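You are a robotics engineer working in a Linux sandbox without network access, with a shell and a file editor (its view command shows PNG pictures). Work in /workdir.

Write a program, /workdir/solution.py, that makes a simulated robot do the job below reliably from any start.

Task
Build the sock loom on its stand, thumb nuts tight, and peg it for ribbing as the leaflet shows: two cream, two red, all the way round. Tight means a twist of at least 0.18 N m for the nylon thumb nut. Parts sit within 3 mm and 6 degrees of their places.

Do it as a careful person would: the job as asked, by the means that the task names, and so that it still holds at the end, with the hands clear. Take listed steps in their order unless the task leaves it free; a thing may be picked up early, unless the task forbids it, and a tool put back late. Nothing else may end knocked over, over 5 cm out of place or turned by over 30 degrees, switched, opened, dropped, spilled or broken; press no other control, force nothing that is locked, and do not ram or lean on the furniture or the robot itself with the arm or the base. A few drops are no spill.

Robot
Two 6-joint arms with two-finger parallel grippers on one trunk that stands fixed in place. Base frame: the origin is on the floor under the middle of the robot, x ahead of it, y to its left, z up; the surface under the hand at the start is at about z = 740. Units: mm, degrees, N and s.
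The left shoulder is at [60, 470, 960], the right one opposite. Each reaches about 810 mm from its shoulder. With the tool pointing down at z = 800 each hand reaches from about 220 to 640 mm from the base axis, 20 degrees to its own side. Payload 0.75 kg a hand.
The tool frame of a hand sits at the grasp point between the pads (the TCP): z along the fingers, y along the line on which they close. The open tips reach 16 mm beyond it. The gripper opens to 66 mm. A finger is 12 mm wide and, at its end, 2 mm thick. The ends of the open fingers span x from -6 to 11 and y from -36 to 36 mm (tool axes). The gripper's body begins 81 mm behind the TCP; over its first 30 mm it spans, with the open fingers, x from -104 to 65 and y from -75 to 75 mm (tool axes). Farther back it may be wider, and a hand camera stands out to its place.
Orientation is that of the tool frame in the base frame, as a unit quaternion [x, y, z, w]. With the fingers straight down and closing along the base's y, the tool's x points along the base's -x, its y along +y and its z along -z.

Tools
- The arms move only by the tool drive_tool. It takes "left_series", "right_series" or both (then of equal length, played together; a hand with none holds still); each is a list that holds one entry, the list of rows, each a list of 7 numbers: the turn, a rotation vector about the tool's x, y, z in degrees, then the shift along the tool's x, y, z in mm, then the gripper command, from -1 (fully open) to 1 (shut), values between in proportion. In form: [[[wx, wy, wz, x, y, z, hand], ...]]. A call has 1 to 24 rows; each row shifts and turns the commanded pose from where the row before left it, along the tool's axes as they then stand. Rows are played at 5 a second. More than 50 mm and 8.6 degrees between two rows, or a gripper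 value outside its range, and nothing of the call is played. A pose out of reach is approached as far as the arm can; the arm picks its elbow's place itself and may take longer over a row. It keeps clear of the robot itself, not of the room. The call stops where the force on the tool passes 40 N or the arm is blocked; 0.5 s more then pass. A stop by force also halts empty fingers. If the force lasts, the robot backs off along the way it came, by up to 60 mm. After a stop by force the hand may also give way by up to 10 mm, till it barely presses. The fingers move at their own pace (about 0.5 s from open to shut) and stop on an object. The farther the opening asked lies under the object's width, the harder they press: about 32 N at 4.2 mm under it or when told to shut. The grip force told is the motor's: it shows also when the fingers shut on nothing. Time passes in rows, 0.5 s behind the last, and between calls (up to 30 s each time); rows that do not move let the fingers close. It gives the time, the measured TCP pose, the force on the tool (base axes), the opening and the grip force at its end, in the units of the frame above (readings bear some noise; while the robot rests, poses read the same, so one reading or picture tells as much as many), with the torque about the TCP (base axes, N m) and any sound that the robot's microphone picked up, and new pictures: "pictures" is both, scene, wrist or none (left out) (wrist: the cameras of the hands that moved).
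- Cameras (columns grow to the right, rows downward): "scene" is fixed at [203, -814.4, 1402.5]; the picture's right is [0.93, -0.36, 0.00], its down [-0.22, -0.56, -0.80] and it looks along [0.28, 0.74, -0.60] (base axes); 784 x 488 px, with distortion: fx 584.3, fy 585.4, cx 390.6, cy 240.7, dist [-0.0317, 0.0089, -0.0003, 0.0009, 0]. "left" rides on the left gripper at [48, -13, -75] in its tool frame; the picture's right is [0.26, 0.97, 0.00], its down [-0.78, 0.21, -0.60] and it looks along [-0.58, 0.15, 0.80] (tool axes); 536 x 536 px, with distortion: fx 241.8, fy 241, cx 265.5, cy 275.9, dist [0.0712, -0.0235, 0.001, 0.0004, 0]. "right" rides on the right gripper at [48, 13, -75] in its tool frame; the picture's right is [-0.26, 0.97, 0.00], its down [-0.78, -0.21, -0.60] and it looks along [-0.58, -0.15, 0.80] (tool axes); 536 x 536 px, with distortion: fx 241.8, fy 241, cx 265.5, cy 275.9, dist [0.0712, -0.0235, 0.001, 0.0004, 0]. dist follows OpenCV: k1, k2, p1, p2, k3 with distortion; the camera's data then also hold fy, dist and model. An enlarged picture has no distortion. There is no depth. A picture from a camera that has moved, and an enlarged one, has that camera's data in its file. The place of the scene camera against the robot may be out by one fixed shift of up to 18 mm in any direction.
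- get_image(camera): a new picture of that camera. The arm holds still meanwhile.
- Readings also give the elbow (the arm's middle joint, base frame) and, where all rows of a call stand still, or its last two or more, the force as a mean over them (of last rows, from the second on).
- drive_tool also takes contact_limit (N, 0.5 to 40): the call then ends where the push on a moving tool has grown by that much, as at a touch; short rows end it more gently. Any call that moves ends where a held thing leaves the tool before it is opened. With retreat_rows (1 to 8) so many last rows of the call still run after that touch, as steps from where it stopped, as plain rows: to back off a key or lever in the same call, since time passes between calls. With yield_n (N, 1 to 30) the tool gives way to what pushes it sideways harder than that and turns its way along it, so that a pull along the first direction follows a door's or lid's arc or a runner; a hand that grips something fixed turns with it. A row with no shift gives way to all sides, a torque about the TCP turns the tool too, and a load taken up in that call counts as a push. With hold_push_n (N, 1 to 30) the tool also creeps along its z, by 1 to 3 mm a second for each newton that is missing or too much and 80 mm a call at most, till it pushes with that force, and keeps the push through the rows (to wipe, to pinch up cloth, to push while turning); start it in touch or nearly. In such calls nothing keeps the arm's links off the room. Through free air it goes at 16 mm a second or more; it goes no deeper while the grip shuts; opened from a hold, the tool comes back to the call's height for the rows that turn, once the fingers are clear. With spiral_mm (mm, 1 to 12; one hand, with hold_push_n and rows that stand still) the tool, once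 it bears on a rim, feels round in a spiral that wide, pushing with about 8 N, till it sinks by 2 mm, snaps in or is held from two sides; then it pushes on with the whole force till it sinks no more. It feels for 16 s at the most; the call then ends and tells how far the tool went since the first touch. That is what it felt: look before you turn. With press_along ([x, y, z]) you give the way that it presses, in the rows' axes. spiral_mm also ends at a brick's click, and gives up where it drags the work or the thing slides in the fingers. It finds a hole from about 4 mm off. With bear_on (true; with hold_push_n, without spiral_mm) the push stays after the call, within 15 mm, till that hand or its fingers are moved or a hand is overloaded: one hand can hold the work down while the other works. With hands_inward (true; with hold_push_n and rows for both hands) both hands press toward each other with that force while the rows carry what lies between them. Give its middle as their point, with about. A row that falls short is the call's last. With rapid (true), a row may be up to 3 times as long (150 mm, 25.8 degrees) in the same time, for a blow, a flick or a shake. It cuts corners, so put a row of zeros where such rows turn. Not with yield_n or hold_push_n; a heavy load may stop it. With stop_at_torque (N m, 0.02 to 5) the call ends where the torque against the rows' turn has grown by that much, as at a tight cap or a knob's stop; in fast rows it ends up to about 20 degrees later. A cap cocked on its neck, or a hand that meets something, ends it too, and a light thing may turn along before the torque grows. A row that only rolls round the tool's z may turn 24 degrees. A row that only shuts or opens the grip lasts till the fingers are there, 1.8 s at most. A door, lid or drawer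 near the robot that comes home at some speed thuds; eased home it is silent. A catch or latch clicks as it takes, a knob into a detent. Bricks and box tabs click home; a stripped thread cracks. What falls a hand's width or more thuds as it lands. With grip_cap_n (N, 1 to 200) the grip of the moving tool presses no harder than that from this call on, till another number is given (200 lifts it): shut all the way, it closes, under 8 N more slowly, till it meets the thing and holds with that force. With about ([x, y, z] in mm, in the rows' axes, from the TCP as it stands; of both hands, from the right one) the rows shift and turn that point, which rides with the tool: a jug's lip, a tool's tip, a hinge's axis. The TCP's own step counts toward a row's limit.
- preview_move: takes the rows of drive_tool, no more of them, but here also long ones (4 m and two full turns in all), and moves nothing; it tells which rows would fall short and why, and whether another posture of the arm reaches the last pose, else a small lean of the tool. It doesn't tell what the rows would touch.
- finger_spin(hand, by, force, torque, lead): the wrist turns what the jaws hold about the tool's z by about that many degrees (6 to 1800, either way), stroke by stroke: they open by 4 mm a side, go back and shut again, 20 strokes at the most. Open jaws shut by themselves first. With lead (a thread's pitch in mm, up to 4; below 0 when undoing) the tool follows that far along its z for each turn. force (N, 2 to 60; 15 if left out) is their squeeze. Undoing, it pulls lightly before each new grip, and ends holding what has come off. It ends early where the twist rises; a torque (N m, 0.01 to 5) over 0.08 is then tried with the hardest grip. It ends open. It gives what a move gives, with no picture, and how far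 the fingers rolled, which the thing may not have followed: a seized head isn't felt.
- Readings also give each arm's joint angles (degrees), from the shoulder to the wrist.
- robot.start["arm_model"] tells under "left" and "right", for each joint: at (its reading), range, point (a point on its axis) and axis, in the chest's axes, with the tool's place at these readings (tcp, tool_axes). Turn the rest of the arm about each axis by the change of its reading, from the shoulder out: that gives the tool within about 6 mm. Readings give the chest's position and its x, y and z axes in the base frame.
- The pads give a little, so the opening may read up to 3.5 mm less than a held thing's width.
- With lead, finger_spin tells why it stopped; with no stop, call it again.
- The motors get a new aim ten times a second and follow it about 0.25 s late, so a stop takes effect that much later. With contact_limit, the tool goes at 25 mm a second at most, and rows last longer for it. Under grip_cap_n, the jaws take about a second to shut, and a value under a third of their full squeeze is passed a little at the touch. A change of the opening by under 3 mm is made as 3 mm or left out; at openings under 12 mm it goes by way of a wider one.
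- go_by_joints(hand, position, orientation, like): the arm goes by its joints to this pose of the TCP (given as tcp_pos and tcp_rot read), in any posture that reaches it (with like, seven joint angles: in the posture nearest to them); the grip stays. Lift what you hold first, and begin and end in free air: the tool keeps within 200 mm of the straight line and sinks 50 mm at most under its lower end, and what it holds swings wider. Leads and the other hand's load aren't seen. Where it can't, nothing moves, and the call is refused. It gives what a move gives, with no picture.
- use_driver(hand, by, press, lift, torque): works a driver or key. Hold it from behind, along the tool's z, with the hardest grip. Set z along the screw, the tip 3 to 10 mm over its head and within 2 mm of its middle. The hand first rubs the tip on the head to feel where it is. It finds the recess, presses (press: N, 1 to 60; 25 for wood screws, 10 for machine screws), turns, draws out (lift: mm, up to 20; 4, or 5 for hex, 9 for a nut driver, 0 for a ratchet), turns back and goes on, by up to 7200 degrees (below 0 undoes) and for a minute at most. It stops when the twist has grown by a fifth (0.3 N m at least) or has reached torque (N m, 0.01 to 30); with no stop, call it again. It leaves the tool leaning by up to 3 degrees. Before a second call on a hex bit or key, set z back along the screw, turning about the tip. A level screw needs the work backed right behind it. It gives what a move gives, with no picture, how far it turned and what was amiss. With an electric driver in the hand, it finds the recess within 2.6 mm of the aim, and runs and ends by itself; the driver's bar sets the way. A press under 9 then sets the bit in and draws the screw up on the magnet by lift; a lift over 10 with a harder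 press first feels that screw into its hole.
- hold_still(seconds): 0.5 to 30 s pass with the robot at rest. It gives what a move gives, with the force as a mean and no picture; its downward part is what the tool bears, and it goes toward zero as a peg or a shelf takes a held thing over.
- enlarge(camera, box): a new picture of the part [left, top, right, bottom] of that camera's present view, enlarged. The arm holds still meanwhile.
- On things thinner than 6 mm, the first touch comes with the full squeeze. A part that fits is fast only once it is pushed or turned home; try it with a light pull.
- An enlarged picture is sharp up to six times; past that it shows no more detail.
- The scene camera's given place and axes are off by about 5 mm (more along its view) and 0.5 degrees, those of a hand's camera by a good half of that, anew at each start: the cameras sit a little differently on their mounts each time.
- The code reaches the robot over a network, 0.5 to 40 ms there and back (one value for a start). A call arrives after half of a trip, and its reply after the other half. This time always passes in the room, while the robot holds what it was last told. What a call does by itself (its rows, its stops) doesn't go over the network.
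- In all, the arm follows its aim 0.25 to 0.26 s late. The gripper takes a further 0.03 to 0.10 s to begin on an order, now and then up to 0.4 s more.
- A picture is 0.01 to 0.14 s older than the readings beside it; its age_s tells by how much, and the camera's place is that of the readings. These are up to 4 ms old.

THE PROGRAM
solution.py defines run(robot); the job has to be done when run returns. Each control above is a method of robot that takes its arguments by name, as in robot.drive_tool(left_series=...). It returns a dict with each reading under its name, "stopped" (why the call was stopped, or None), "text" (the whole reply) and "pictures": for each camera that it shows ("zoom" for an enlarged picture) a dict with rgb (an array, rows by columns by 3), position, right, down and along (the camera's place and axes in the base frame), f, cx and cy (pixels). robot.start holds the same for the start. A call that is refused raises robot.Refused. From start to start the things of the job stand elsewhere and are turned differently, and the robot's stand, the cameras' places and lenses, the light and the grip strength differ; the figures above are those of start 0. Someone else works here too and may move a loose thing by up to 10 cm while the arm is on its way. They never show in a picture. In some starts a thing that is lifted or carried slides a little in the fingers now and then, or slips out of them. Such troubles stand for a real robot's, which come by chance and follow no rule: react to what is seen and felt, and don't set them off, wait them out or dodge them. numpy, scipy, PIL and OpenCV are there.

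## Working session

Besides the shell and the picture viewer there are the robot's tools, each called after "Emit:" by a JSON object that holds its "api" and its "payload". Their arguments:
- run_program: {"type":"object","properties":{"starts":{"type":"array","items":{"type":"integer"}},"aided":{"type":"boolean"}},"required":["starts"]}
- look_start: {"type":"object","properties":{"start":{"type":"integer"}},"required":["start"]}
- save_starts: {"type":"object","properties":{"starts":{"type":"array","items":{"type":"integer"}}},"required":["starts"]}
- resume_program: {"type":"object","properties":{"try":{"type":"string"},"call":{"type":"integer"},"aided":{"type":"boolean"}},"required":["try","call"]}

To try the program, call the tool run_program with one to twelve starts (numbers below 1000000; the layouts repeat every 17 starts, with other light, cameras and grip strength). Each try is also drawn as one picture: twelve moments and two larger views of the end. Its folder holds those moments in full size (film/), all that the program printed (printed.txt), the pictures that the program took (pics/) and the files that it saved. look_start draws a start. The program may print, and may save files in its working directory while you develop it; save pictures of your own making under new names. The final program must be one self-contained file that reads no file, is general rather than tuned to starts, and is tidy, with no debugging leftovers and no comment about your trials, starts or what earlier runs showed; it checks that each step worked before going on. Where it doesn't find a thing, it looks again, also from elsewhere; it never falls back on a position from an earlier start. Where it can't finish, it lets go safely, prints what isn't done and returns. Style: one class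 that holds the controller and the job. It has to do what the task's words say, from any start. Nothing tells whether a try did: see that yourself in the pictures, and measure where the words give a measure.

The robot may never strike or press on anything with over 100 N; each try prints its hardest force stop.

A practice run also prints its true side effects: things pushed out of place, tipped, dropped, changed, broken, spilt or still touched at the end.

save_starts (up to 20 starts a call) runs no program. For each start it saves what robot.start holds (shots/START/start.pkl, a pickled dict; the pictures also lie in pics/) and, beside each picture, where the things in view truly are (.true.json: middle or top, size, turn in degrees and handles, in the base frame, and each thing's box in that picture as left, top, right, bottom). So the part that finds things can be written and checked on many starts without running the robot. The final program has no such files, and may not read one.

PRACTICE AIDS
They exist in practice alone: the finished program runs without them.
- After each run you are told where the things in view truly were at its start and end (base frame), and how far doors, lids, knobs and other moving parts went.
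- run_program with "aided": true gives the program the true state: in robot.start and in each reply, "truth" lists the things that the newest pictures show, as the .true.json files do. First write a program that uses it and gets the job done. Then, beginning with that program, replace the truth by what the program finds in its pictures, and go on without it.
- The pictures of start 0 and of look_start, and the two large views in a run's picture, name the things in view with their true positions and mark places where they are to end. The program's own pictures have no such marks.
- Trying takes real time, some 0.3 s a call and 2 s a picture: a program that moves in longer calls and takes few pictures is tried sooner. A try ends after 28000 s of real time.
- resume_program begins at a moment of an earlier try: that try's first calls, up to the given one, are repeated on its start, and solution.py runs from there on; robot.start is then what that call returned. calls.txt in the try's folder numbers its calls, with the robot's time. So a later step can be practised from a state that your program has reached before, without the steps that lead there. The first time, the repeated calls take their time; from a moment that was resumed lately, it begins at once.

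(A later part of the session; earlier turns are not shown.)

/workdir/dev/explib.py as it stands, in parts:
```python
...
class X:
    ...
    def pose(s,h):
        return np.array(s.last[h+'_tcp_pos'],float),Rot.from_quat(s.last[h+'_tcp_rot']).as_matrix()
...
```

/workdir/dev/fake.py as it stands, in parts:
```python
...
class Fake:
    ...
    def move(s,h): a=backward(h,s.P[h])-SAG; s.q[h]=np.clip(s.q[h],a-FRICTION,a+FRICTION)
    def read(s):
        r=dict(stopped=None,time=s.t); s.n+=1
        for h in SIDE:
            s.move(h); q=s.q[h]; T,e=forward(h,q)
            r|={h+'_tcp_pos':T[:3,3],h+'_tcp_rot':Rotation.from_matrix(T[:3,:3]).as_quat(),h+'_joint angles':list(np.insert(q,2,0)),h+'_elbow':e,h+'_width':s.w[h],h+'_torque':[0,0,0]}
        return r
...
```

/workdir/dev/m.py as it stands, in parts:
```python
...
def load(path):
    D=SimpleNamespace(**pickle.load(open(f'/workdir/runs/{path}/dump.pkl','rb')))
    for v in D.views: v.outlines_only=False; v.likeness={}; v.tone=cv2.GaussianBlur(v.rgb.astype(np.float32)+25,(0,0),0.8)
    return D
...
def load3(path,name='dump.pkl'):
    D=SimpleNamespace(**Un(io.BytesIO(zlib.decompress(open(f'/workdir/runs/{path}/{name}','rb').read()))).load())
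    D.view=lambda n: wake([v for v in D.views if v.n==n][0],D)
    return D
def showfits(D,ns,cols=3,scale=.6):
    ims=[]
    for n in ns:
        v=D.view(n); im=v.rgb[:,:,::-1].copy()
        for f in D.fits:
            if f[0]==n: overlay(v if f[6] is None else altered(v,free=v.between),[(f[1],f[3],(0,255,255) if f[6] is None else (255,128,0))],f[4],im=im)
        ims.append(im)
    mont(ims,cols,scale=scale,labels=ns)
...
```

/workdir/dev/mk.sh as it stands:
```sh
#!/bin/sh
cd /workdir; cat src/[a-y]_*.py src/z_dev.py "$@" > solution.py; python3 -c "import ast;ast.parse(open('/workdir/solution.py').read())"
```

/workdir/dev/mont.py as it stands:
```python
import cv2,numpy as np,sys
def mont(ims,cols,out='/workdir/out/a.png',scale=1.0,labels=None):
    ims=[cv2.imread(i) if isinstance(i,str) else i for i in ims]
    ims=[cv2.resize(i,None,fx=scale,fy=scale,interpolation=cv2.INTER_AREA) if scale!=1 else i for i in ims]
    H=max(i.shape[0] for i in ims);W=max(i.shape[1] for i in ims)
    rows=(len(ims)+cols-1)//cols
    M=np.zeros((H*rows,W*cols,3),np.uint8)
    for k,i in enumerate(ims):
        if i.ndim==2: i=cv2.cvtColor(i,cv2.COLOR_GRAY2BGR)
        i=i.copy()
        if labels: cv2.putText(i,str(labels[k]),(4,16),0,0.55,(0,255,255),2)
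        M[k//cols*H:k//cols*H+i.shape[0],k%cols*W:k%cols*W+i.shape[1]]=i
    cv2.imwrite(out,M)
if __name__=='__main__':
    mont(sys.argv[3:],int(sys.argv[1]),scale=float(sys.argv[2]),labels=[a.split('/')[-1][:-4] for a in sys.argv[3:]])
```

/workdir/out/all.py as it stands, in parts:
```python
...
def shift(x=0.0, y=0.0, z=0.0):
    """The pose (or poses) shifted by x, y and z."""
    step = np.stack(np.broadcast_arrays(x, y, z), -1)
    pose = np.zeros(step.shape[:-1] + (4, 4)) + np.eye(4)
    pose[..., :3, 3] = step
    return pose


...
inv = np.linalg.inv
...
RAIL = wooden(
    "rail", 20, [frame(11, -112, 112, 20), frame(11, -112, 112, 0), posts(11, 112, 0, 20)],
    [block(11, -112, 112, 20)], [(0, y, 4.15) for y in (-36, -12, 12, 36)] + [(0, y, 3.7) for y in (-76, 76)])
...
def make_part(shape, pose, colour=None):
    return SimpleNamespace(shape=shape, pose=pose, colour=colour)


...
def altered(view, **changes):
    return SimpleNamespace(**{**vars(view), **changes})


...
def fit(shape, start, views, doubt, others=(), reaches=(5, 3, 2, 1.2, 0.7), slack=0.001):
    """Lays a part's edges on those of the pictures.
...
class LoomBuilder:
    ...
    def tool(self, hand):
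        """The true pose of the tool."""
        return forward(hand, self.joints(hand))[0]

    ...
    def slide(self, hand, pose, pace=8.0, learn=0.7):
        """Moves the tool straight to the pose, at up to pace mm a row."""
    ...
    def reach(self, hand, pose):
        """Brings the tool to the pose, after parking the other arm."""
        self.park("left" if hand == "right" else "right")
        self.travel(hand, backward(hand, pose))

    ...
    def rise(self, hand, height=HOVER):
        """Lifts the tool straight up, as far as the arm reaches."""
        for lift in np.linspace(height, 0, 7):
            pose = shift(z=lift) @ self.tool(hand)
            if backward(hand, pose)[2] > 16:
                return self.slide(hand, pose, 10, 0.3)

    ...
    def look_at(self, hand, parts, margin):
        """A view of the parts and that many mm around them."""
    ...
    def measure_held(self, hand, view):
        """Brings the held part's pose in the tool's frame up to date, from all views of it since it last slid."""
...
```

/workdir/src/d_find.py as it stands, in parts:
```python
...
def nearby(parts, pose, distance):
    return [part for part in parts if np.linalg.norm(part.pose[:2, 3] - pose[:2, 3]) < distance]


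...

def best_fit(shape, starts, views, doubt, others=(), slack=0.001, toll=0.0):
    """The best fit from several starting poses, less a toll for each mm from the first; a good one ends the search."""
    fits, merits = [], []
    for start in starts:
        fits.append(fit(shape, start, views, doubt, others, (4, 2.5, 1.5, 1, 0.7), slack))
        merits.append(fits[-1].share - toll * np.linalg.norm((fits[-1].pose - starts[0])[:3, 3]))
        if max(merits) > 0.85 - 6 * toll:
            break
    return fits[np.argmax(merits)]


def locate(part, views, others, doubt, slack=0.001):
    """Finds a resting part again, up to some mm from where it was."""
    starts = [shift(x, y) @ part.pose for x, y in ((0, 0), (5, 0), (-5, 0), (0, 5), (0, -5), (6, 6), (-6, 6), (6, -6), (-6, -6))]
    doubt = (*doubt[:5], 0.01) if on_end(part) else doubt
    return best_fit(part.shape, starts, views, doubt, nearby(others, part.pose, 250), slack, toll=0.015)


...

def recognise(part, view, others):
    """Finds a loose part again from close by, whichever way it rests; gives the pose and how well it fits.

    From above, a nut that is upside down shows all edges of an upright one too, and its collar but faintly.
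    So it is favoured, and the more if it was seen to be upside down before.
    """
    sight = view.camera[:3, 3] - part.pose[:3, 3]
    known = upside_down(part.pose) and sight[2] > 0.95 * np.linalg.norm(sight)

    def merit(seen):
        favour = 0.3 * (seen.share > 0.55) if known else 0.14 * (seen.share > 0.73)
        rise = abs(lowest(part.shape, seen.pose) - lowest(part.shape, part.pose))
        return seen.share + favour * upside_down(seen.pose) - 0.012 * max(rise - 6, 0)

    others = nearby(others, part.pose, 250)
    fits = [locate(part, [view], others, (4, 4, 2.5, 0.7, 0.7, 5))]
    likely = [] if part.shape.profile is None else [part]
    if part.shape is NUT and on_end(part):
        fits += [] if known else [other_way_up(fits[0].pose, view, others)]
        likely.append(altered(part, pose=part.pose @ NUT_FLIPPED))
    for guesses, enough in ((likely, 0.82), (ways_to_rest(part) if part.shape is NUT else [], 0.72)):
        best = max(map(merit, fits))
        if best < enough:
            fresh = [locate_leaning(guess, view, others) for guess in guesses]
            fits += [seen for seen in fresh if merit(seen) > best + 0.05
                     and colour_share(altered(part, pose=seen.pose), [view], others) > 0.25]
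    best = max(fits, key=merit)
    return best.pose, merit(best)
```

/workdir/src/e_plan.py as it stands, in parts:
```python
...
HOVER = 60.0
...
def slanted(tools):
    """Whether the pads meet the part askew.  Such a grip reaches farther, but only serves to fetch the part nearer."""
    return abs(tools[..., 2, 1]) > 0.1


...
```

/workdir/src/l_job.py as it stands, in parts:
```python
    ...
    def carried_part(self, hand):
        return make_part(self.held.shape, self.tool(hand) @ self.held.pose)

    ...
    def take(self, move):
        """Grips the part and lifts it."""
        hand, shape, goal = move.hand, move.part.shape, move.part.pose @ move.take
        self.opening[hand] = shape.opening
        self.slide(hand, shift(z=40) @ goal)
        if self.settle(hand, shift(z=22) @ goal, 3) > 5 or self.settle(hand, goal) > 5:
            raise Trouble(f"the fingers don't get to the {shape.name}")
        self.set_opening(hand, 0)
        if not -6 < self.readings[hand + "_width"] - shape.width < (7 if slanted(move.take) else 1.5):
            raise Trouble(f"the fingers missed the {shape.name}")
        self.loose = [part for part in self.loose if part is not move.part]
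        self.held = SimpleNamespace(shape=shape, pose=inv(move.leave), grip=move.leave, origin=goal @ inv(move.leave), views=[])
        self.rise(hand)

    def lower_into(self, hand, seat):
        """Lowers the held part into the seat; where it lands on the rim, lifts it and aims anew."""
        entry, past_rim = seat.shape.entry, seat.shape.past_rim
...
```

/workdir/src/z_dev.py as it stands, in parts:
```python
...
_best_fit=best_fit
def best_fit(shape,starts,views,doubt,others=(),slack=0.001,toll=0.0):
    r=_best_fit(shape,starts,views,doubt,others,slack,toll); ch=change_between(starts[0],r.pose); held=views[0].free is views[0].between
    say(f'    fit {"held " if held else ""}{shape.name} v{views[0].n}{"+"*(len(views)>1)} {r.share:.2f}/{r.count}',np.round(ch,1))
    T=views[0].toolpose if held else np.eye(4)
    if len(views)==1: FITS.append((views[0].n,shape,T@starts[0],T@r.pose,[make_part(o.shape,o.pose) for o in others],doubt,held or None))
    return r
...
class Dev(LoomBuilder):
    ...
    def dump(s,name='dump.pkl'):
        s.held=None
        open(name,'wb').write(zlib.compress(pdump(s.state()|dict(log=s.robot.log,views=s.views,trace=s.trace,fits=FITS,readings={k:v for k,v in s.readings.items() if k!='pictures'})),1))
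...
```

```bash
cd /workdir; awk '/MOVE n=306/,/MOVE n=424/' runs/027_start3/log.txt | cut -c1-420 | head -70; echo; awk '/MOVE n=234/,/MOVE n=299/' runs/027_start5/log.txt | cut -c1-200 | head -30
```

```text
MOVE n=306 t=440 rail(303,-48,749) -> seat [399.  18. 777.] left 9.3 tilt 0 0 grip [ 0. 12. 20.]
    fit rail v308 0.76/287 [-0.2 -0.1 -0.1  0.2 -0.1 -0. ]
  SLANT 0
  309 slide z=809.7 F [ 1. -1.  3.] w 32.1 [ 0.5 -0.7  0.6 -0.1 -0.1 -0.2]
  310 slide z=792.1 F [ 1. -3.  3.] w 32.1 [ 0.4 -0.4  1.  -0.1 -0.1 -0.2]
  311 slide z=770.1 F [ 1. -3.  2.] w 32.1 [ 0.4  0.4  1.  -0.1 -0.1  0. ]
  313 slide z=822.9 F [-1.  0. -6.] w 21.0 [-1.7  1.4 -6.3  0.7  0.3 -0.1]
  WIDTH 21.0
    fit held rail v315 0.73/219 [ 1.8  0.1 -0.3 -0.2  2.4 -0.2]
    held 1 [ 1.7  0.1 -0.4 -0.3  2.6 -0.2]
    fit loom v315 0.80/357 [-0.4  0.2  0.8  0.3  0.5  0.1]
    aimed 2
  316 slide z=834.7 F [ 10. -15.  -3.] w 21.0 [-0.5 -1.4  0.5  0.1 -0.2 -0.1]
    fit held rail v317 0.73/226 [-1.5  0.   1.2  0.8  0.1 -0. ]
    held 2 [-0.1 -0.   0.  -0.   0.3 -0.1]
    fit loom v317 0.79/272 [ 0.  -0.  -0.4  0.4 -0.1  0. ]
  318 slide z=832.3 F [ 3. -5.  1.] w 21.0 [ 0.4 -0.3  2.7  0.1 -0.1  0. ]
  319 slide z=830.9 F [ 3. -6. -0.] w 21.0 [-0.8  0.1  1.3  0.1  0.2  0. ]
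  320 slide z=827.3 F [ 6. -9. -1.] w 21.0 [-1.5  0.9 -2.4  0.1  0.1  0.1]
  321 slide z=820.3 F [-0. -1.  4.] w 21.0 [-0.1 -1.3  3.7 -0.7 -0.2 -0. ]
    off [ 1.6 23.8]
  322 slide z=829.6 F [ 0.  0. -6.] w 21.0 [-1.8  2.  -4.1  0.2  0.2 -0.1]
    fit held rail v323 0.75/230 [-0.9  0.4 -0.1 -0.5 -3.4  0.3]
    held 1 [-1.2  0.4  0.  -0.5 -3.2  0.3]
    fit loom v323 0.80/265 [ 0.1  0.5  0.2  0.4 -0.1 -0. ]
  324 slide z=832.4 F [-10.  14.  -0.] w 21.0 [ 2.6  0.7  1.9 -0.6  0.   0.3]
  325 slide z=831.2 F [-10.  14.   0.] w 21.0 [ 1.  -0.5  0.8 -0.3 -0.2 -0.1]
  326 slide z=829.0 F [-2.  4.  2.] w 21.0 [ 0.6 -0.1 -1.4  0.1  0.  -0.1]
  327 slide z=823.8 F [ 2. -1.  6.] w 21.0 [ 2.4 -1.8  6.3 -0.7 -0.7 -0.2]
    off [ 3.3 26.4]
  328 slide z=834.5 F [-1.  2. -6.] w 21.0 [-0.7  0.   0.   0.   0.2  0.1]
    fit held rail v329 0.78/242 [-1.1  0.1  0.4  0.3 -1.3  0.1]
    held 1 [-1.1  0.   0.4  0.6 -1.1  0.1]
    fit loom v329 0.81/298 [ 0.1  0.  -0.   0.4 -0.2  0.1]
  330 slide z=831.0 F [-9. 13.  0.] w 21.0 [ 0.  -0.1 -0.   0.1 -0.2 -0.2]
  331 slide z=823.2 F [ 2. -3.  5.] w 21.0 [ 1.2 -2.5  5.3 -0.7 -0.6 -0. ]
    off [ 4.  25.4]
  332 slide z=834.3 F [ 2. -6. -4.] w 21.0 [ 0.1 -1.2 -0.6 -0.3 -0.2  0.1]
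    fit held rail v333 0.69/218 [ 0.  -0.  -0.6  0.  -1.1 -0.2]
    held 1 [ 0.1 -0.  -0.7 -0.1 -0.7 -0.3]
    fit loom v333 0.80/300 [ 0.1  0.1  0.   0.3 -0.2  0. ]
  334 slide z=830.9 F [-10.  14.   0.] w 21.0 [-0.9 -0.2  0.6 -0.1  0.1 -0. ]
  335 slide z=831.3 F [-10.  14.  -1.] w 21.0 [-0.2 -0.7  1.  -0.   0.1 -0. ]
  336 slide z=831.1 F [ 11. -14.  -2.] w 21.0 [ 1.5 -0.4  0.8  0.1 -0.3 -0.1]
  337 slide z=820.8 F [ 1. -2.  6.] w 21.0 [ 0.9 -0.6  3.4 -0.2 -0.5 -0. ]
    off [ 1.7 23.5]
  338 slide z=848.7 F [-0.  0. -6.] w 21.0 [-1.7  1.7 -3.1  0.4  0.4  0.1]
    fit held rail v340 0.71/222 [ 0.4  0.1 -1.1 -0.6 -2.2 -0.1]
    held 1 [-0.1  0.1 -0.7 -0.5 -2.4 -0.1]
    fit loom v340 0.81/374 [-0.1  0.6 -0.1  0.6  0.2 -0.1]
    aimed 2
  341 slide z=835.3 F [-10.  15.   1.] w 21.0 [ 1.   0.1  1.  -0.2 -0.2  0.3]
    fit held rail v342 0.66/210 [-0.6  0.1  0.5  0.1 -0.3  0.1]
    held 1 [-0.3  0.   0.3  0.1 -0.5  0.2]
    fit loom v342 0.74/368 [-0.1  0.4 -0.4  0.5  0.   0.1]
  343 slide z=831.3 F [-10.  16.  -0.] w 21.0 [ 0.7 -0.1  1.  -0.4  0.3  0.1]
  344 slide z=831.1 F [-2.  3. -1.] w 21.0 [-0.4 -0.6  0.8  0.   0.1 -0.1]
  345 slide z=828.7 F [ 13. -17.  -2.] w 21.0 [-0.7 -0.2 -1.6 -0.  -0.2 -0.3]
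  346 slide z=820.8 F [-7. 11.  3.] w 21.0 [ 0.2 -0.8  3.5 -0.2 -0.1 -0.1]
    off [ 0.9 23.6]
  347 slide z=831.9 F [ 0.  0. -6.] w 21.0 [-0.7  0.  -2.4  0.2  0.2  0.1]
    fit held rail v348 0.67/222 [-1.5  0.3  0.2 -0.  -4.4  0.1]
    held 1 [-1.3  0.2  0.1  0.2 -4.5  0.2]
    fit loom v348 0.78/362 [-0.1 -0.1  0.2  0.4 -0.1 -0. ]
  349 slide z=834.3 F [-11.  17.  -2.] w 21.0 [-0.5  0.   2.7 -0.3 -0.2 -0.1]
  350 slide z=832.3 F [-11.  16.  -0.] w 21.0 [ 0.1 -0.8  0.6 -0.2 -0.3 -0.1]
  351 slide z=822.8 F [-3.  5.  4.] w 21.0 [ 1.4 -2.6  4.1 -0.6 -0.3  0.1]
    off [ 3.2 24.2]
  352 slide z=832.7 F [ 0. -1. -6.] w 21.0 [-0.3 -0.9 -2.9  0.1 -0.   0.2]
    fit held rail v353 0.65/216 [ 0.6 -0.  -1.1 -0.3 -2.1 -0.1]

MOVE n=234 t=360 rail(316,5,749) -> seat [400.  18. 776.] left 11.2 tilt 0 0 grip [ 0. 28. 20.]
    fit rail v236 0.98/387 [-0.5  0.3  0.6  0.2  0.2  0. ]
  SLANT 0
  237 slide z=810.0 F [ 1. -2.  4.] w 31.9 [-1.4  1.4  0.3  0.  -0.  -0.2]
  238 slide z=791.0 F [-3.  7.  2.] w 31.9 [-0.   0.3 -0.8  0.1 -0.1 -0.1]
  239 slide z=769.2 F [-2.  4.  3.] w 31.9 [-0.5  1.1 -0.6  0.2  0.  -0.1]
  241 slide z=827.3 F [ 1.  2. -6.] w 21.6 [-1.  -0.  -1.8 -0.   0.2 -0.1]
  WIDTH 21.6
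    fit held rail v243 0.47/130 [ 2.7 -0.7  6.5 -0.7  5.2 -1.4]
TROUBLE the rail is not as it should be in the fingers < measure_held < measure_held < sight < take_aim < take_aim < put < work
  244 slide z=911.4 F [-1.  0. -5.] w 21.4 [11.5  8.7 -1.3  0.2 -0.6  1.4]
  246 slide z=783.4 F [-6. 11. 18.] w 21.6 [ 7.8  2.9 13.6 -0.6 -0.6  0.7]
  249 slide z=844.8 F [ 0. -2. -4.] w 32.4 [ 1.   1.5  1.6 -0.2 -0.2  0.4]
  anchor 250 left [-0.   1.2  0.5 -0.1 -0.3 -0. ] None
    fit loom v252+ 0.47/2254 [ 5.4 -0.3  0.5  0.3 -0.2  1.2]
    fit loom v252+ 0.77/3729 [-0.9  0.2  0.4  0.1  0.3 -0.6]
    fit cross bar v252+ 0.94/662 [ 0.1 -0.6  0.6 -0.1 -0.1 -0.1]
    fit cross bar v252+ 0.97/661 [ 0.3  0.3  0.7  0.1 -0.  -0.1]
    fit rail v252+ 0.96/850 [ 0.3 -1.   0.2  0.1 -0.2 -0. ]
    fit rail v252+ 0.46/482 [ 0.3  0.   3.9 -0.5 -2.1 -0.1]
    fit thumb nut v252+ 0.22/33 [-0.8  1.   0.9 -2.8 -1.3  0. ]
    fit thumb nut v252+ 0.28/46 [ 0.2 -0.1 -1.8  0.5 -0.7  0. ]
    fit thumb nut v252+ 0.45/107 [-0.4  0.2 -1.7 -0.7 -0.8 -0. ]
    fit thumb nut v252+ 0.43/92 [-0.4 -0.3 -2.1  0.2 -0.5 -0. ]
STOCK n=299 t=417 cpu=39 xx x. .... ...... ...... stan(443,18,748) 2.4 peg (416,-255,750) 15 rail(326,4,749) pegR(473,-173,749) pegR(368,-273,749) pegR(426,-403,749) pegR(613,-227,749) pegR(616,-321,7
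MOVE n=299 t=417 rail(326,4,749) -> seat [407.  16. 776.] left 12.5 tilt 1 0 grip [-0. -3. 20.]
```

```bash
cd /workdir; awk '/  352 slide/,/MOVE n=424/' runs/027_start3/log.txt | cut -c1-250 | grep -v "fit thumb" | head -40;  awk '/MOVE n=285/,/MOVE n=306/' runs/027_start3/log.txt | cut -c1-150 | grep -v roll; python3 - <<'E'
exec(open('/workdir/dev/m.py').read())
D=load3('027_start3'); showfits(D,[304,308,315,317,333,353],3,.75)
for l in D.log:
    if l['n'] in (304,308): print(l['n'],[(t['centre'],t.get('turn')) for t in l['res'].get('truth') or [] if t['name']=='loom rail'])
E
```

```text
  352 slide z=832.7 F [ 0. -1. -6.] w 21.0 [-0.3 -0.9 -2.9  0.1 -0.   0.2]
    fit held rail v353 0.65/216 [ 0.6 -0.  -1.1 -0.3 -2.1 -0.1]
    held 1 [ 0.7 -0.  -1.1 -0.4 -2.5 -0.1]
    fit loom v353 0.75/397 [-0.1  0.2  0.1  0.4 -0.2 -0.1]
  354 slide z=833.2 F [-11.  18.  -0.] w 21.0 [ 0.9  0.7  2.3 -0.1  0.   0.1]
  355 slide z=832.2 F [ 3. -4.  2.] w 21.0 [ 1.5 -1.6  1.3 -0.6 -0.3  0. ]
  356 slide z=829.3 F [-7. 11.  0.] w 21.0 [-0.6  1.7 -1.7  0.5  0.3  0. ]
  357 slide z=822.1 F [ 2. -2.  4.] w 21.0 [ 1.1 -0.8  4.2 -0.1 -0.2 -0.1]
    off [ 0.9 24.2]
  358 slide z=831.8 F [-0.  1. -5.] w 21.0 [-0.1  1.1 -3.1  0.3  0.1  0.1]
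    fit held rail v359 0.67/228 [-1.4 -0.   0.   0.6 -3.2  0.2]
    held 1 [-1.4 -0.2  0.   1.2 -3.2  0.4]
    fit loom v359 0.69/378 [ 0.1  0.1 -0.   0.4 -0.1  0. ]
  360 slide z=833.6 F [-11.  18.   0.] w 21.0 [-1.4 -0.8  1.8 -0.4  0.1 -0. ]
  361 slide z=829.3 F [-11.  17.   0.] w 21.0 [-2.2  0.5 -2.4  0.3  0.3  0. ]
  362 slide z=827.9 F [-1. -0.  2.] w 21.0 [-1.2  0.6 -3.9  0.5  0.4 -0.2]
  363 slide z=826.3 F [ 0. -0. -0.] w 21.0 [-0.2 -0.5  7.5 -0.1 -0.   0. ]
    off [ 1.5 27.5]
  364 slide z=850.9 F [-9. 13. -0.] w 21.0 [-1.   1.3 -1.2  0.3  0.2  0.3]
    fit held rail v366 0.73/255 [ 0.2  0.5 -0.1 -1.4  0.3 -0.6]
    held 2 [ 0.1  0.3 -0.2 -0.9  0.1 -0.4]
    fit loom v366 0.78/475 [-0.1  0.5 -0.   0.4  0.3  0.1]
    aimed 2
  367 slide z=824.6 F [ 6. -9.  2.] w 21.1 [ -1.9   3.2 -11.1   1.2   0.8  -0. ]
    fit held rail v368 0.70/229 [ 1.6 -0.6 -1.9  0.2 -2.2  0. ]
    held 1 [ 0.9 -0.5 -1.5  0.6 -2.5  0.2]
    fit loom v368 0.78/415 [-0.1  0.1 -0.3  0.4  0.1 -0.1]
TROUBLE a pose is out of reach < play < play < follow < slide < slide < settle < lower_into
STOP 368 ght_width: 32.3 | right_grip_force: 0.1 | right_joint angles: [-0.7, -17.6, 0.0, 117.0, 1.4, 79.1, -5.9] | right_elbow: [26.0, -469.9, 1264.0] | left joints allow a turn about the tool's z of: [140.0, -200.0] | chest position: [-0.1, -0.0, 9
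  369 slide z=832.2 F [ 1. -2.  0.] w 21.0 [-1.   1.5 -2.4  0.4  0.3  0.1]
  371 slide z=771.9 F [-4.  7.  6.] w 21.1 [-0.2 -1.1  2.8  0.3  0.1 -0.4]
  374 slide z=831.3 F [-1.  0. -5.] w 32.1 [-1.1  1.4 -2.   0.8  0.4 -0.3]
  anchor 375 left [-0.   1.3  0.6  0.  -0.4 -0. ] None
    fit loom v377+ 0.79/10474 [-0.2  0.2  0.1 -0.   0.1 -0. ]
    fit cross bar v377+ 0.96/1959 [ 0.   0.1  0.6  0.1 -0.2 -0.1]
    fit cross bar v377+ 0.98/2017 [ 0.2 -0.   0.1 -0.1 -0.  -0.1]
    fit rail v377+ 0.88/2063 [ 0.4  0.1 -0.   0.1 -0.6 -0. ]
    fit rail v377+ 0.48/758 [ 1.3 -0.9  3.3  0.1 -5.4 -0.1]
STOCK n=424 t=553 cpu=24 xx x. .... ...... ...... stan(435,19,749) 0.2 peg (414,-255,749) 17 rail(301,-95,749) pegR(367,-330,749) pegR(390,-439,740) pegR(433,-345,756) pegR(524,-401,749) pegR(633,-251,740) pegR(608,-147,749) peg(472,-417,749) peg(381
MOVE n=424 t=553 rail(301,-95,749) -> seat [399.  19. 777.] left 9.9 tilt 15 15 grip [-0. -1. 21.]
MOVE n=285 t=402 rail(575,-255,749) -> rest [307. -40. 749.] right 57.0 tilt 28 28 grip [-4.  8. 22.]
  anchor 286 left [-0.   1.2  0.3 -0.2  0.2 -0. ] None
    fit rail v290 0.98/380 [ 0.2  0.4  0.1  0.   0.1 -0.1]
  SLANT -20
  291 slide z=807.2 F [-3. -2.  3.] w 32.1 [-1.8 -0.6 -3.3 -0.2  0.8  0. ]
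  292 slide z=792.9 F [-0.  0.  4.] w 32.1 [-0.5  0.7  0.4  0.3  0.1  0.3]
  293 slide z=770.1 F [-9. -7.  4.] w 32.1 [-0.6  0.4 -0.4  0.2  0.3  0.1]
  295 slide z=825.9 F [ 1.  2. -7.] w 21.4 [-0.2 -1.2 -4.1 -0.3  0.1 -0.5]
  WIDTH 21.4
  298 slide z=780.4 F [-2. -8.  3.] w 21.4 [ 2.4 -0.4 -0.4  0.1 -0.3 -0.2]
  299 slide z=769.7 F [-2. -8.  4.] w 21.4 [ 1.6 -0.8  0.9 -0.  -0.1 -0.4]
  302 slide z=830.1 F [ 0.  1. -6.] w 32.3 [ 0.2  0.1 -0.6  0.  -0.1 -0.4]
MOVE n=302 t=431 rail(307,-40,749) -> seat [399.  18. 777.] left 8.7 tilt 0 0 grip [-0. -3. 20.]
  anchor 303 right [ 0.   1.3  0.5  0.  -0.2 -0. ] None
    fit rail v306 0.73/208 [-4.2 -8.1  0.2  0.2  0.1 -0.6]
MOVE n=306 t=440 rail(303,-48,749) -> seat [399.  18. 777.] left 9.3 tilt 0 0 grip [ 0. 12. 20.]Traceback (most recent call last):
  File "<stdin>", line 2, in <module>
  File "<string>", line 57, in showfits
  File "<string>", line 52, in <lambda>
IndexError: list index out of range
```

```bash
cd /workdir; python3 - <<'E'
exec(open('/workdir/dev/m.py').read())
D=load3('027_start3'); showfits(D,[306,308,315,317,333,353],3,.75)
for l in D.log:
    if l['n'] in (306,308): print(l['n'],[(t['centre'],t.get('turn')) for t in l['res'].get('truth') or [] if t['name']=='loom rail'])
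E
```

```text
306 [([472.0, 19.0, 787.0], None), ([303.0, -96.0, 759.0], None)]
308 [([472.0, 19.0, 787.0], None), ([303.0, -96.0, 759.0], None)]
```

View /workdir/out/a.png

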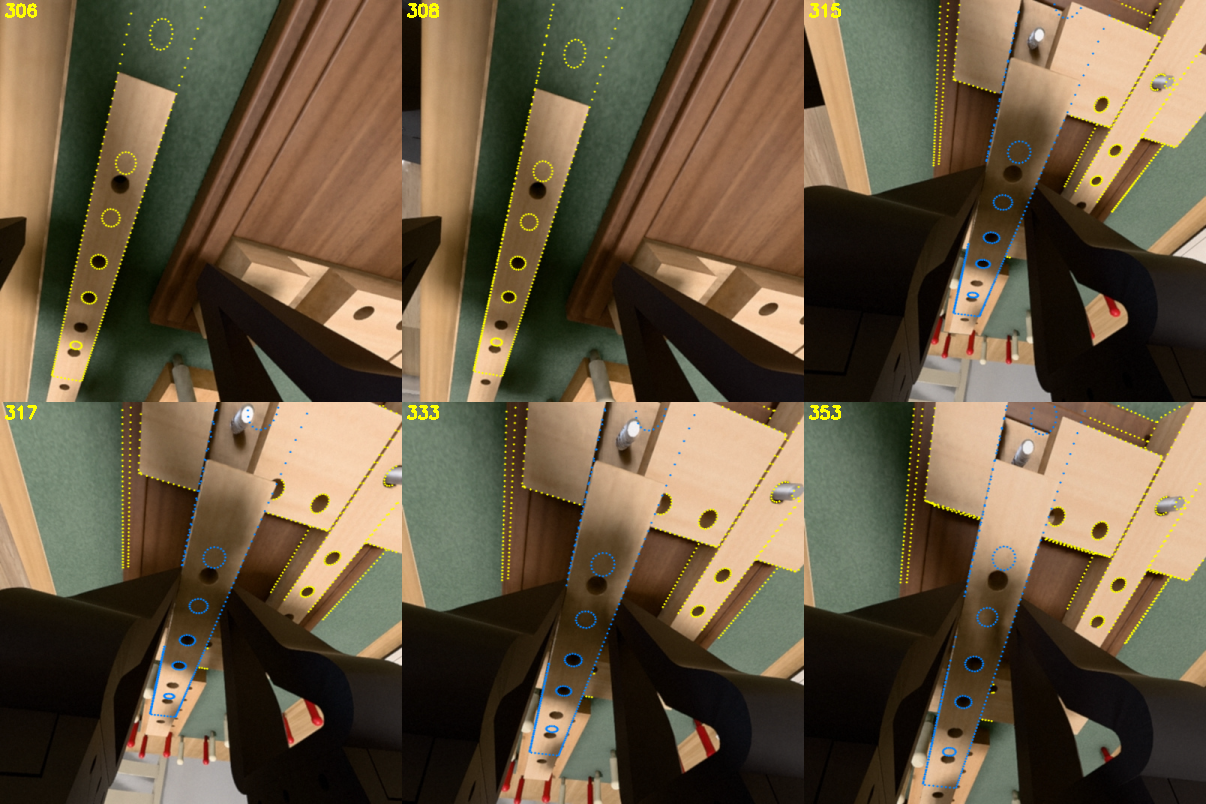

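```bash
cd /workdir; python3 - <<'E'
import re,glob,numpy as np
R={'rail':[],'cross bar':[]}; H={'rail':[],'cross bar':[]}
for f in sorted(glob.glob('runs/02[2-7]_start*/log.txt')):
    L=open(f).read().split('\n')
    for i,l in enumerate(L):
        m=re.match(r'MOVE n=\d+ t=\d+ (rail|cros)',l)
        if m:
            name='rail' if m[1]=='rail' else 'cross bar'
            for k in L[i+1:i+6]:
                if k.startswith('MOVE'): break
                q=re.match(rf'    fit {name} (v\d+) ([\d.]+)/(\d+)',k)
                if q: R[name].append((float(q[2]),f[5:16],q[1])); break
        q=re.match(r'    fit held (rail|cross bar) (v\d+) ([\d.]+)/(\d+)',l)
        if q: H[q[1]].append((float(q[3]),f[5:16],q[2]))
for X in R,H:
  for n,v in X.items():
    v.sort(); print(n,len(v),np.percentile([a[0] for a in v],[10,25,50])); print(' ',*[f'{a:.2f}:{b[1:3]}/{b[9:].strip("/")}:{c}' for a,b,c in v if a<0.88][:60])
E
python3 - <<'E'
exec(open('/workdir/dev/m.py').read())
D=load3('027_start5'); showfits(D,[236,243],2,.9)
for l in D.log:
    if l['n'] in (236,243): print(l['n'],[(t) for t in l['res'].get('truth') or [] if t['name']=='loom rail'])
E
```

```text
rail 118 [0.837 0.92  0.965]
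  0.73:27/3:v306 0.76:27/3:v308 0.78:24/44:v141 0.79:24/48:v185 0.79:26/59:v159 0.80:26/55:v198 0.81:23/50:v173 0.81:27/0:v188 0.82:27/9:v272 0.83:23/38:v212 0.83:24/47:v204 0.83:26/66:v242 0.84:24/47:v222 0.85:23/42:v156 0.85:24/43:v152 0.86:26/57:v222 0.86:27/9:v233 0.87:26/55:v182
cross bar 185 [0.92 0.95 0.97]
  0.33:25/58:v177 0.35:23/38:v114 0.38:25/63:v89 0.40:26/65:v115 0.41:22/33:v882 0.48:26/52:v89 0.61:27/3:v147
rail 213 [0.812 0.88  0.92 ]
  0.47:27/5:v243 0.65:27/3:v353 0.66:27/3:v342 0.67:27/3:v348 0.67:27/3:v359 0.69:27/3:v333 0.70:27/3:v368 0.71:27/3:v340 0.73:27/3:v315 0.73:27/3:v317 0.73:27/3:v366 0.74:23/35:v147 0.75:27/3:v323 0.78:24/41:v157 0.78:27/3:v329 0.79:23/42:v187 0.80:24/47:v1067 0.80:25/53:v171 0.81:24/41:v159 0.81:24/47:v1069 0.81:25/53:v169 0.81:26/59:v206 0.82:23/38:v266 0.82:24/49:v235 0.82:26/62:v185 0.83:24/49:v233 0.84:26/56:v185 0.84:26/59:v166 0.85:26/55:v166 0.85:26/60:v159 0.85:26/60:v181 0.85:26/62:v180 0.86:23/38:v223 0.86:24/36:v170 0.86:24/48:v196 0.86:25/54:v196 0.86:26/59:v168 0.86:26/60:v183 0.86:26/62:v182 0.86:26/65:v297 0.87:23/34:v165 0.87:24/46:v162 0.87:24/48:v194 0.87:27/0:v237 0.87:27/0:v239 0.87:27/9:v357 0.87:27/9:v359
cross bar 376 [0.93 0.95 0.96]
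 
236 [{'name': 'loom rail', 'centre': [473.0, 18.0, 787.0], 'size': [224.0, 22.0, 20.0], 'yaw': -90.0, 'tilt': 0, 'foot_top_z': [777.0, 797.0]}, {'name': 'loom rail', 'centre': [316.0, 5.0, 759.0], 'size': [224.0, 22.0, 20.0], 'yaw': -90.0, 'tilt': 0, 'foot_top_z': [749.0, 769.0]}]
243 [{'name': 'loom rail', 'centre': [479.0, 18.0, 787.0], 'size': [224.0, 22.0, 20.0], 'yaw': -88.0, 'tilt': 0, 'foot_top_z': [777.0, 797.0]}, {'name': 'loom rail', 'centre': [371.0, 10.0, 818.0], 'size': [224.0, 22.0, 20.0], 'yaw': -105.0, 'tilt': 26, 'foot_top_z': [764.0, 872.0]}]
```

View /workdir/out/a.png

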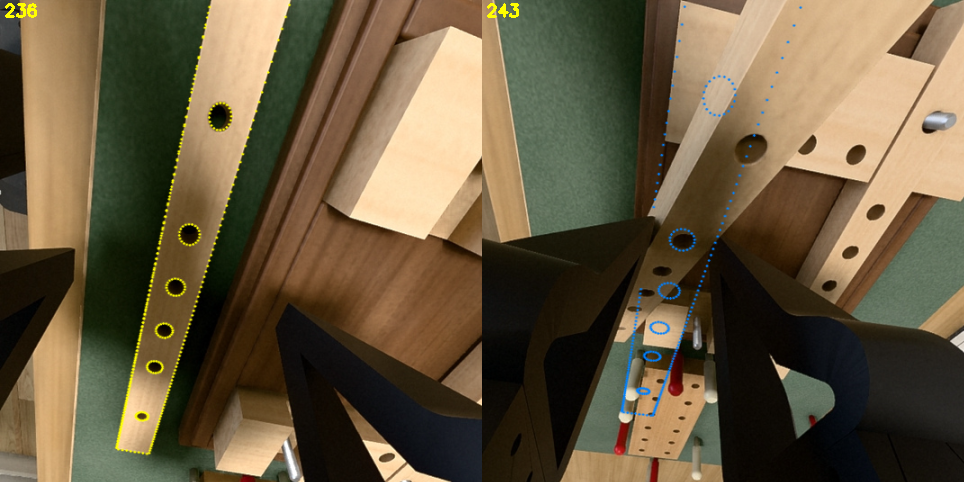

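```bash
cd /workdir; python3 - <<'E'
import re,glob,numpy as np
rows=[]
for f in sorted(glob.glob('runs/02[2-7]_start*/log.txt')):
    L=open(f).read().split('\n')
    for i,l in enumerate(L):
        m=re.match(r'MOVE n=\d+ t=\d+ rail.*-> (\w+).*tilt (\d+) (\d+) grip \[(.*)\]',l)
        if m:
            g=[float(a) for a in m[4].split()]; w=None
            for k in L[i+1:i+30]:
                if k.startswith('MOVE'): break
                q=re.match(r'    fit held rail (v\d+) ([\d.]+)/(\d+) \[(.*)\]',k)
                if q: c=[float(a) for a in q[4].split()]; rows.append((abs(g[1]),int(m[2]),float(q[2]),c[4],f[6:8]+'/'+f[14:16],m[1])); break
rows.sort()
for lo,hi in((0,6),(6,14),(14,22),(22,40),(40,70),(70,200)):
    r=[a for a in rows if lo<=a[0]<hi]; print(lo,hi,len(r),'rot',np.sort([abs(a[3]) for a in r])[-8:], [(a[0],a[3],a[4]) for a in r if abs(a[3])>3.5])
E
awk '/MOVE n=230/,/MOVE n=299/' runs/027_start5/log.txt | head -3; python3 - <<'E'
exec(open('/workdir/dev/m.py').read())
D=load3('027_start5')
for l in D.log:
    if 240<=l['n']<=244: r=l['res']; print(l['n'],l['name'],r.get('time'),r.get('left_tcp_pos'),r.get('left_wrist_force'),r.get('left_torque'),r.get('left_width'))
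E
```

```text
0 6 59 rot [1.  1.1 1.1 1.1 1.1 1.6 1.9 2.7] []
6 14 12 rot [0.2 0.2 0.4 0.4 0.6 0.6 0.6 2.4] []
14 22 11 rot [0.3 0.4 0.4 0.7 0.8 0.8 1.8 2. ] []
22 40 14 rot [0.3 0.3 0.4 0.5 0.7 1.2 1.2 5.2] [(28.0, 5.2, '27/5/')]
40 70 2 rot [0.1 0.2] []
70 200 5 rot [0.  0.2 0.7 0.7 2.3] []
MOVE n=230 t=351 rail(308,0,748) -> seat [400.  18. 776.] left 8.5 tilt 0 0 grip [-0. -3. 20.]
  anchor 231 right [0.  1.2 0.5 0.1 0.3 0. ] None
    fit rail v234 0.92/308 [ 8.   5.   1.1 -0.2  0.1 -0.4]
240 drive_tool 367.8 [315.7, 36.2, 770.7] [-0.2, -0.3, 5.9] [0.08, 0.02, 0.01] 21.6
241 drive_tool 369.7 [314.2, 36.0, 828.7] [0.7, 1.6, -6.1] [-0.07, -0.07, -0.01] 21.6
242 drive_tool 371.6 [380.7, 35.5, 854.4] [-9.0, 5.3, 0.4] [0.01, 0.29, -0.23] 23.8
243 enlarge None None None None None
244 drive_tool 373.9 [391.8, 44.2, 913.0] [-1.1, 0.2, -5.0] [-0.1, -0.01, -0.12] 21.4
```

```bash
cd /workdir; python3 - <<'E'
p='src/d_find.py'; s=open(p).read()
old='''    others = nearby(others, part.pose, 250)
    fits = [locate(part, [view], others, (4, 4, 2.5, 0.7, 0.7, 5))]
    likely ='''
new='''    others, doubt = nearby(others, part.pose, 250), (4, 4, 2.5, 0.7, 0.7, 5)
    fits = [locate(part, [view], others, doubt)]
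    if part.shape is RAIL:
        slid = best_fit(RAIL, fits[0].pose @ shift(y=np.arange(-108, 109, 6)), [view], doubt, others, enough=1)
        fits += [slid] * int(slid.share > fits[0].share + 0.04)
    likely ='''
assert old in s; s=s.replace(old,new)
old='''def best_fit(shape, starts, views, doubt, others=(), slack=0.001, toll=0.0):'''
new='''def best_fit(shape, starts, views, doubt, others=(), slack=0.001, toll=0.0, enough=0.85):'''
assert old in s; s=s.replace(old,new)
s=s.replace("if max(merits) > 0.85 - 6 * toll:","if max(merits) > enough - 6 * toll:")
old='''    From above, a nut that is upside down shows all edges of an upright one too, and its collar but faintly.
    So it is favoured, and the more if it was seen to be upside down before.
'''
new='''    A rail that has slid along its length still fits fairly well where it was, so such places are tried too.
    From above, a nut that is upside down shows all edges of an upright one too, and its collar but faintly.
    So it is favoured, and the more if it was seen to be upside down before.
'''
assert old in s; s=s.replace(old,new)
open(p,'w').write(s)
p='src/z_dev.py'; s=open(p).read()
s=s.replace("def best_fit(shape,starts,views,doubt,others=(),slack=0.001,toll=0.0):\n    r=_best_fit(shape,starts,views,doubt,others,slack,toll)","def best_fit(shape,starts,views,doubt,others=(),slack=0.001,toll=0.0,enough=0.85):\n    r=_best_fit(shape,starts,views,doubt,others,slack,toll,enough)")
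open(p,'w').write(s)
E
cat > dev/k6.py <<'E'
exec(open('/workdir/dev/m.py').read())
import re
rng=np.random.default_rng(int(sys.argv[1])); runs=sorted(glob.glob('/workdir/runs/02[4-7]_start*'))[int(sys.argv[1])::2]
tot=dict(same=0,moved=0,right=0,lost=0,wrong=0,oldwrong=0); tt=[]
for run in runs:
    name=run.split('/')[-1]; D=load3(name); L=open(run+'/log.txt').read().split('\n'); ns=[]
    for i,l in enumerate(L):
        if re.match(r'MOVE n=\d+ t=\d+ rail',l):
            for k in L[i+1:i+6]:
                if k.startswith('MOVE'): break
                q=re.match(r'    fit rail v(\d+) ',k)
                if q: ns.append(int(q[1])); break
    for n in ns:
        f=[f for f in D.fits if f[0]==n and f[1] is RAIL][0]; v=D.view(n)
        t=time.time(); pose,m=recognise(make_part(RAIL,f[2]),v,f[4]); tt.append(time.time()-t); d=(inv(f[3])@pose)[:3,3]
        if np.linalg.norm(d)>2: print(name,n,'CHANGED',d,round(m,2),flush=True); tot['moved']+=1
        else: tot['same']+=1
        a=rng.uniform(12,100)*rng.choice([-1,1]); st=pose@shift(rng.uniform(-4,4),a)
        old=locate(make_part(RAIL,st),[v],f[4],(4,4,2.5,.7,.7,5)); tot['oldwrong']+=old.share>.7 and np.linalg.norm((old.pose-pose)[:3,3])>3
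        p2,m2=recognise(make_part(RAIL,st),v,f[4]); e=np.linalg.norm((p2-pose)[:3,3])
        k='lost' if m2<=.7 else 'right' if e<3 else 'wrong'; tot[k]+=1
        if k=='wrong': print(name,n,'WRONG',round(a),round(e),round(m2,2),round(m,2),flush=True)
print(tot,np.mean(tt))
E
(python3 dev/k6.py 0 > out/k2a.txt 2>&1 & python3 dev/k6.py 1 > out/k2b.txt 2>&1; wait); cat out/k2a.txt out/k2b.txt
```

```text
024_start40 150 WRONG 92 3 0.97 0.89
024_start48 185 WRONG -46 48 0.79 0.78
026_start55 198 WRONG 48 152 0.8 0.8
027_start0 230 WRONG -90 173 1.0 0.94
{'same': 46, 'moved': 0, 'right': 42, 'lost': 0, 'wrong': 4, 'oldwrong': np.int64(25)} 0.9684040442756985
024_start44 141 CHANGED [-0.26 97.56  0.54] 0.85
024_start44 141 WRONG 78 42 0.87 0.85
025_start61 155 WRONG -52 46 0.77 0.95
027_start3 306 CHANGED [  0.15 -48.65  -1.09] 1.0
027_start3 308 CHANGED [  0.01 -48.65  -1.05] 1.0
{'same': 44, 'moved': 3, 'right': 45, 'lost': 0, 'wrong': 2, 'oldwrong': np.int64(27)} 0.95633161828873
```

```bash
cd /workdir; cp out/src_bak5/d_find.py src/d_find.py; cp out/src_bak5/z_dev.py src/z_dev.py; cat > dev/k6.py <<'E'
exec(open('/workdir/dev/m.py').read())
import re
rng=np.random.default_rng(int(sys.argv[1])); runs=sorted(glob.glob('/workdir/runs/02[3-7]_start*'))[int(sys.argv[1])::2]
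E=RAIL.edges; M1=altered(RAIL,edges=E[abs(E[:,4])<0.999]); M2=altered(RAIL,edges=E[-120:]); M3=altered(RAIL,edges=E[(abs(E[:,4])<0.999)&(E[:,2]==20)])
out=[]
def ms(p,v,o): return [(r.share,r.count) for M in (M1,M2,M3) for r in [fit(M,p,[v],[.3]*3+[.05]*3,o,(1,.7))]]
for run in runs:
    name=run.split('/')[-1]; D=load3(name); L=open(run+'/log.txt').read().split('\n'); ns=[]
    for i,l in enumerate(L):
        if re.match(r'MOVE n=\d+ t=\d+ rail',l):
            for k in L[i+1:i+6]:
                if k.startswith('MOVE'): break
                q=re.match(r'    fit rail v(\d+) ',k)
                if q: ns.append(int(q[1])); break
    for n in ns:
        if name=='027_start3' and n in(306,308): continue
        f=[f for f in D.fits if f[0]==n and f[1] is RAIL][0]; v=D.view(n); pose=f[3]
        out.append((1,name,n,0,0,ms(pose,v,f[4])))
        for k in range(5):
            a=rng.uniform(10,100)*rng.choice([-1,1]); st=pose@shift(rng.uniform(-4,4),a)
            old=locate(make_part(RAIL,st),[v],f[4],(4,4,2.5,.7,.7,5)); e=np.linalg.norm((old.pose-pose)[:3,3])
            if old.share>.7 and e>3: out.append((0,name,n,e,old.share,ms(old.pose,v,f[4])))
pickle.dump(out,open(f'/workdir/out/k6_{sys.argv[1]}.pkl','wb'))
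E
(python3 dev/k6.py 0 > out/k2a.txt 2>&1 & python3 dev/k6.py 1 > out/k2b.txt 2>&1; wait); cat out/k2a.txt out/k2b.txt; python3 - <<'E'
import pickle,numpy as np
o=sum((pickle.load(open(f'/workdir/out/k6_{k}.pkl','rb')) for k in(0,1)),[])
for j in range(3):
    T=np.sort([a[5][j][0] for a in o if a[0]]); F=np.sort([a[5][j][0] for a in o if not a[0]])
    print(j,len(T),T[:10].round(2),len(F),F[::-1][:14].round(2))
print([(a[1],a[2],round(a[3]),np.round(a[5][2],2)) for a in sorted([a for a in o if not a[0]],key=lambda a:-a[5][2][0])[:8]])
print([(a[1],a[2],np.round(a[5][2],2)) for a in sorted([a for a in o if a[0]],key=lambda a:a[5][2][0])[:5]])
E
```

```text
0 111 [0.67 0.74 0.76 0.8  0.8  0.81 0.81 0.81 0.81 0.81] 360 [0.69 0.65 0.64 0.64 0.64 0.63 0.63 0.62 0.62 0.62 0.62 0.62 0.62 0.61]
1 111 [0.6  0.64 0.67 0.68 0.7  0.75 0.8  0.81 0.81 0.82] 360 [0.73 0.73 0.73 0.72 0.7  0.7  0.68 0.68 0.67 0.66 0.65 0.64 0.64 0.64]
2 111 [0.61 0.68 0.71 0.73 0.76 0.76 0.79 0.8  0.8  0.8 ] 360 [0.66 0.65 0.65 0.63 0.63 0.63 0.61 0.61 0.6  0.6  0.6  0.59 0.59 0.59]
[('027_start5', 218, 24, array([ 0.66, 65.  ])), ('026_start59', 183, 47, array([ 0.65, 40.  ])), ('026_start59', 183, 47, array([ 0.65, 40.  ])), ('027_start3', 243, 24, array([ 0.63, 62.  ])), ('027_start5', 174, 24, array([ 0.63, 62.  ])), ('025_start53', 183, 48, array([ 0.63, 39.  ])), ('025_start54', 186, 48, array([ 0.61, 38.  ])), ('026_start52', 221, 47, array([ 0.61, 71.  ]))]
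[('026_start66', 242, array([ 0.61, 49.  ])), ('023_start42', 180, array([ 0.68, 67.  ])), ('027_start0', 211, array([ 0.71, 70.  ])), ('026_start67', 178, array([ 0.73, 53.  ])), ('026_start51', 155, array([ 0.76, 74.  ]))]
```

```bash
cd /workdir; python3 - <<'E'
p='src/d_find.py'; s=open(p).read()
old='''def recognise(part, view, others):'''
new='''def holes_show(pose, view, others):
    """Whether a rail's holes and ends show at that pose; its long edges would fit as well if it had slid along."""
    marks = altered(RAIL, edges=RAIL.edges[abs(RAIL.edges[:, 4]) < 0.999])
    return fit(marks, pose, [view], (0.3, 0.3, 0.3, 0.05, 0.05, 0.05), others, (1, 0.7)).share > 0.6


def recognise(part, view, others):'''
assert old in s; s=s.replace(old,new)
old='''    best = max(fits, key=merit)
    return best.pose, merit(best)
'''
new='''    best = max(fits, key=merit)
    return best.pose, merit(best) * (part.shape is not RAIL or holes_show(best.pose, view, others))
'''
assert old in s; s=s.replace(old,new)
open(p,'w').write(s)
p='src/l_job.py'; s=open(p).read()
old='''        """Grips the part and lifts it."""'''
new='''        """Grips the part and lifts it; a long one is checked for hanging askew before it is carried off."""'''
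assert old in s; s=s.replace(old,new)
old='''origin=goal @ inv(move.leave), views=[])
        self.rise(hand)
'''
new='''origin=goal @ inv(move.leave), views=[])
        self.rise(hand)
        if shape.profile is None and not slanted(move.take):
            self.measure_held(hand, self.look_at(hand, [self.carried_part(hand)], 30))
'''
assert old in s; s=s.replace(old,new)
old='''            self.rise(hand)
            self.reach(hand, shift(z=HOVER) @ pose)
            self.slide(hand, pose, 6, learn=0)
'''
new='''            if np.linalg.norm((pose - self.tool(hand))[:2, 3]) > 10:
                self.rise(hand)
                self.reach(hand, shift(z=HOVER) @ pose)
            self.slide(hand, pose, 6, learn=0)
'''
assert old in s; s=s.replace(old,new)
open(p,'w').write(s)
E
python3 - <<'E'
exec(open('/workdir/dev/m.py').read())
D=load3('027_start5'); v=D.view(243); f=[f for f in D.fits if f[0]==243][0]
print([ (f[0],f[1].name) for f in D.fits if f[0]==243])
D=load3('027_start3')
for n in (306,308,290,243):
    f=[f for f in D.fits if f[0]==n and f[1] is RAIL][0]; print(n,recognise(make_part(RAIL,f[2]),D.view(n),f[4])[1])
E
```

```text
[(243, 'rail')]
306 0.0
308 0.0
290 0.9792746113989638
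243 0.990990990990991
```

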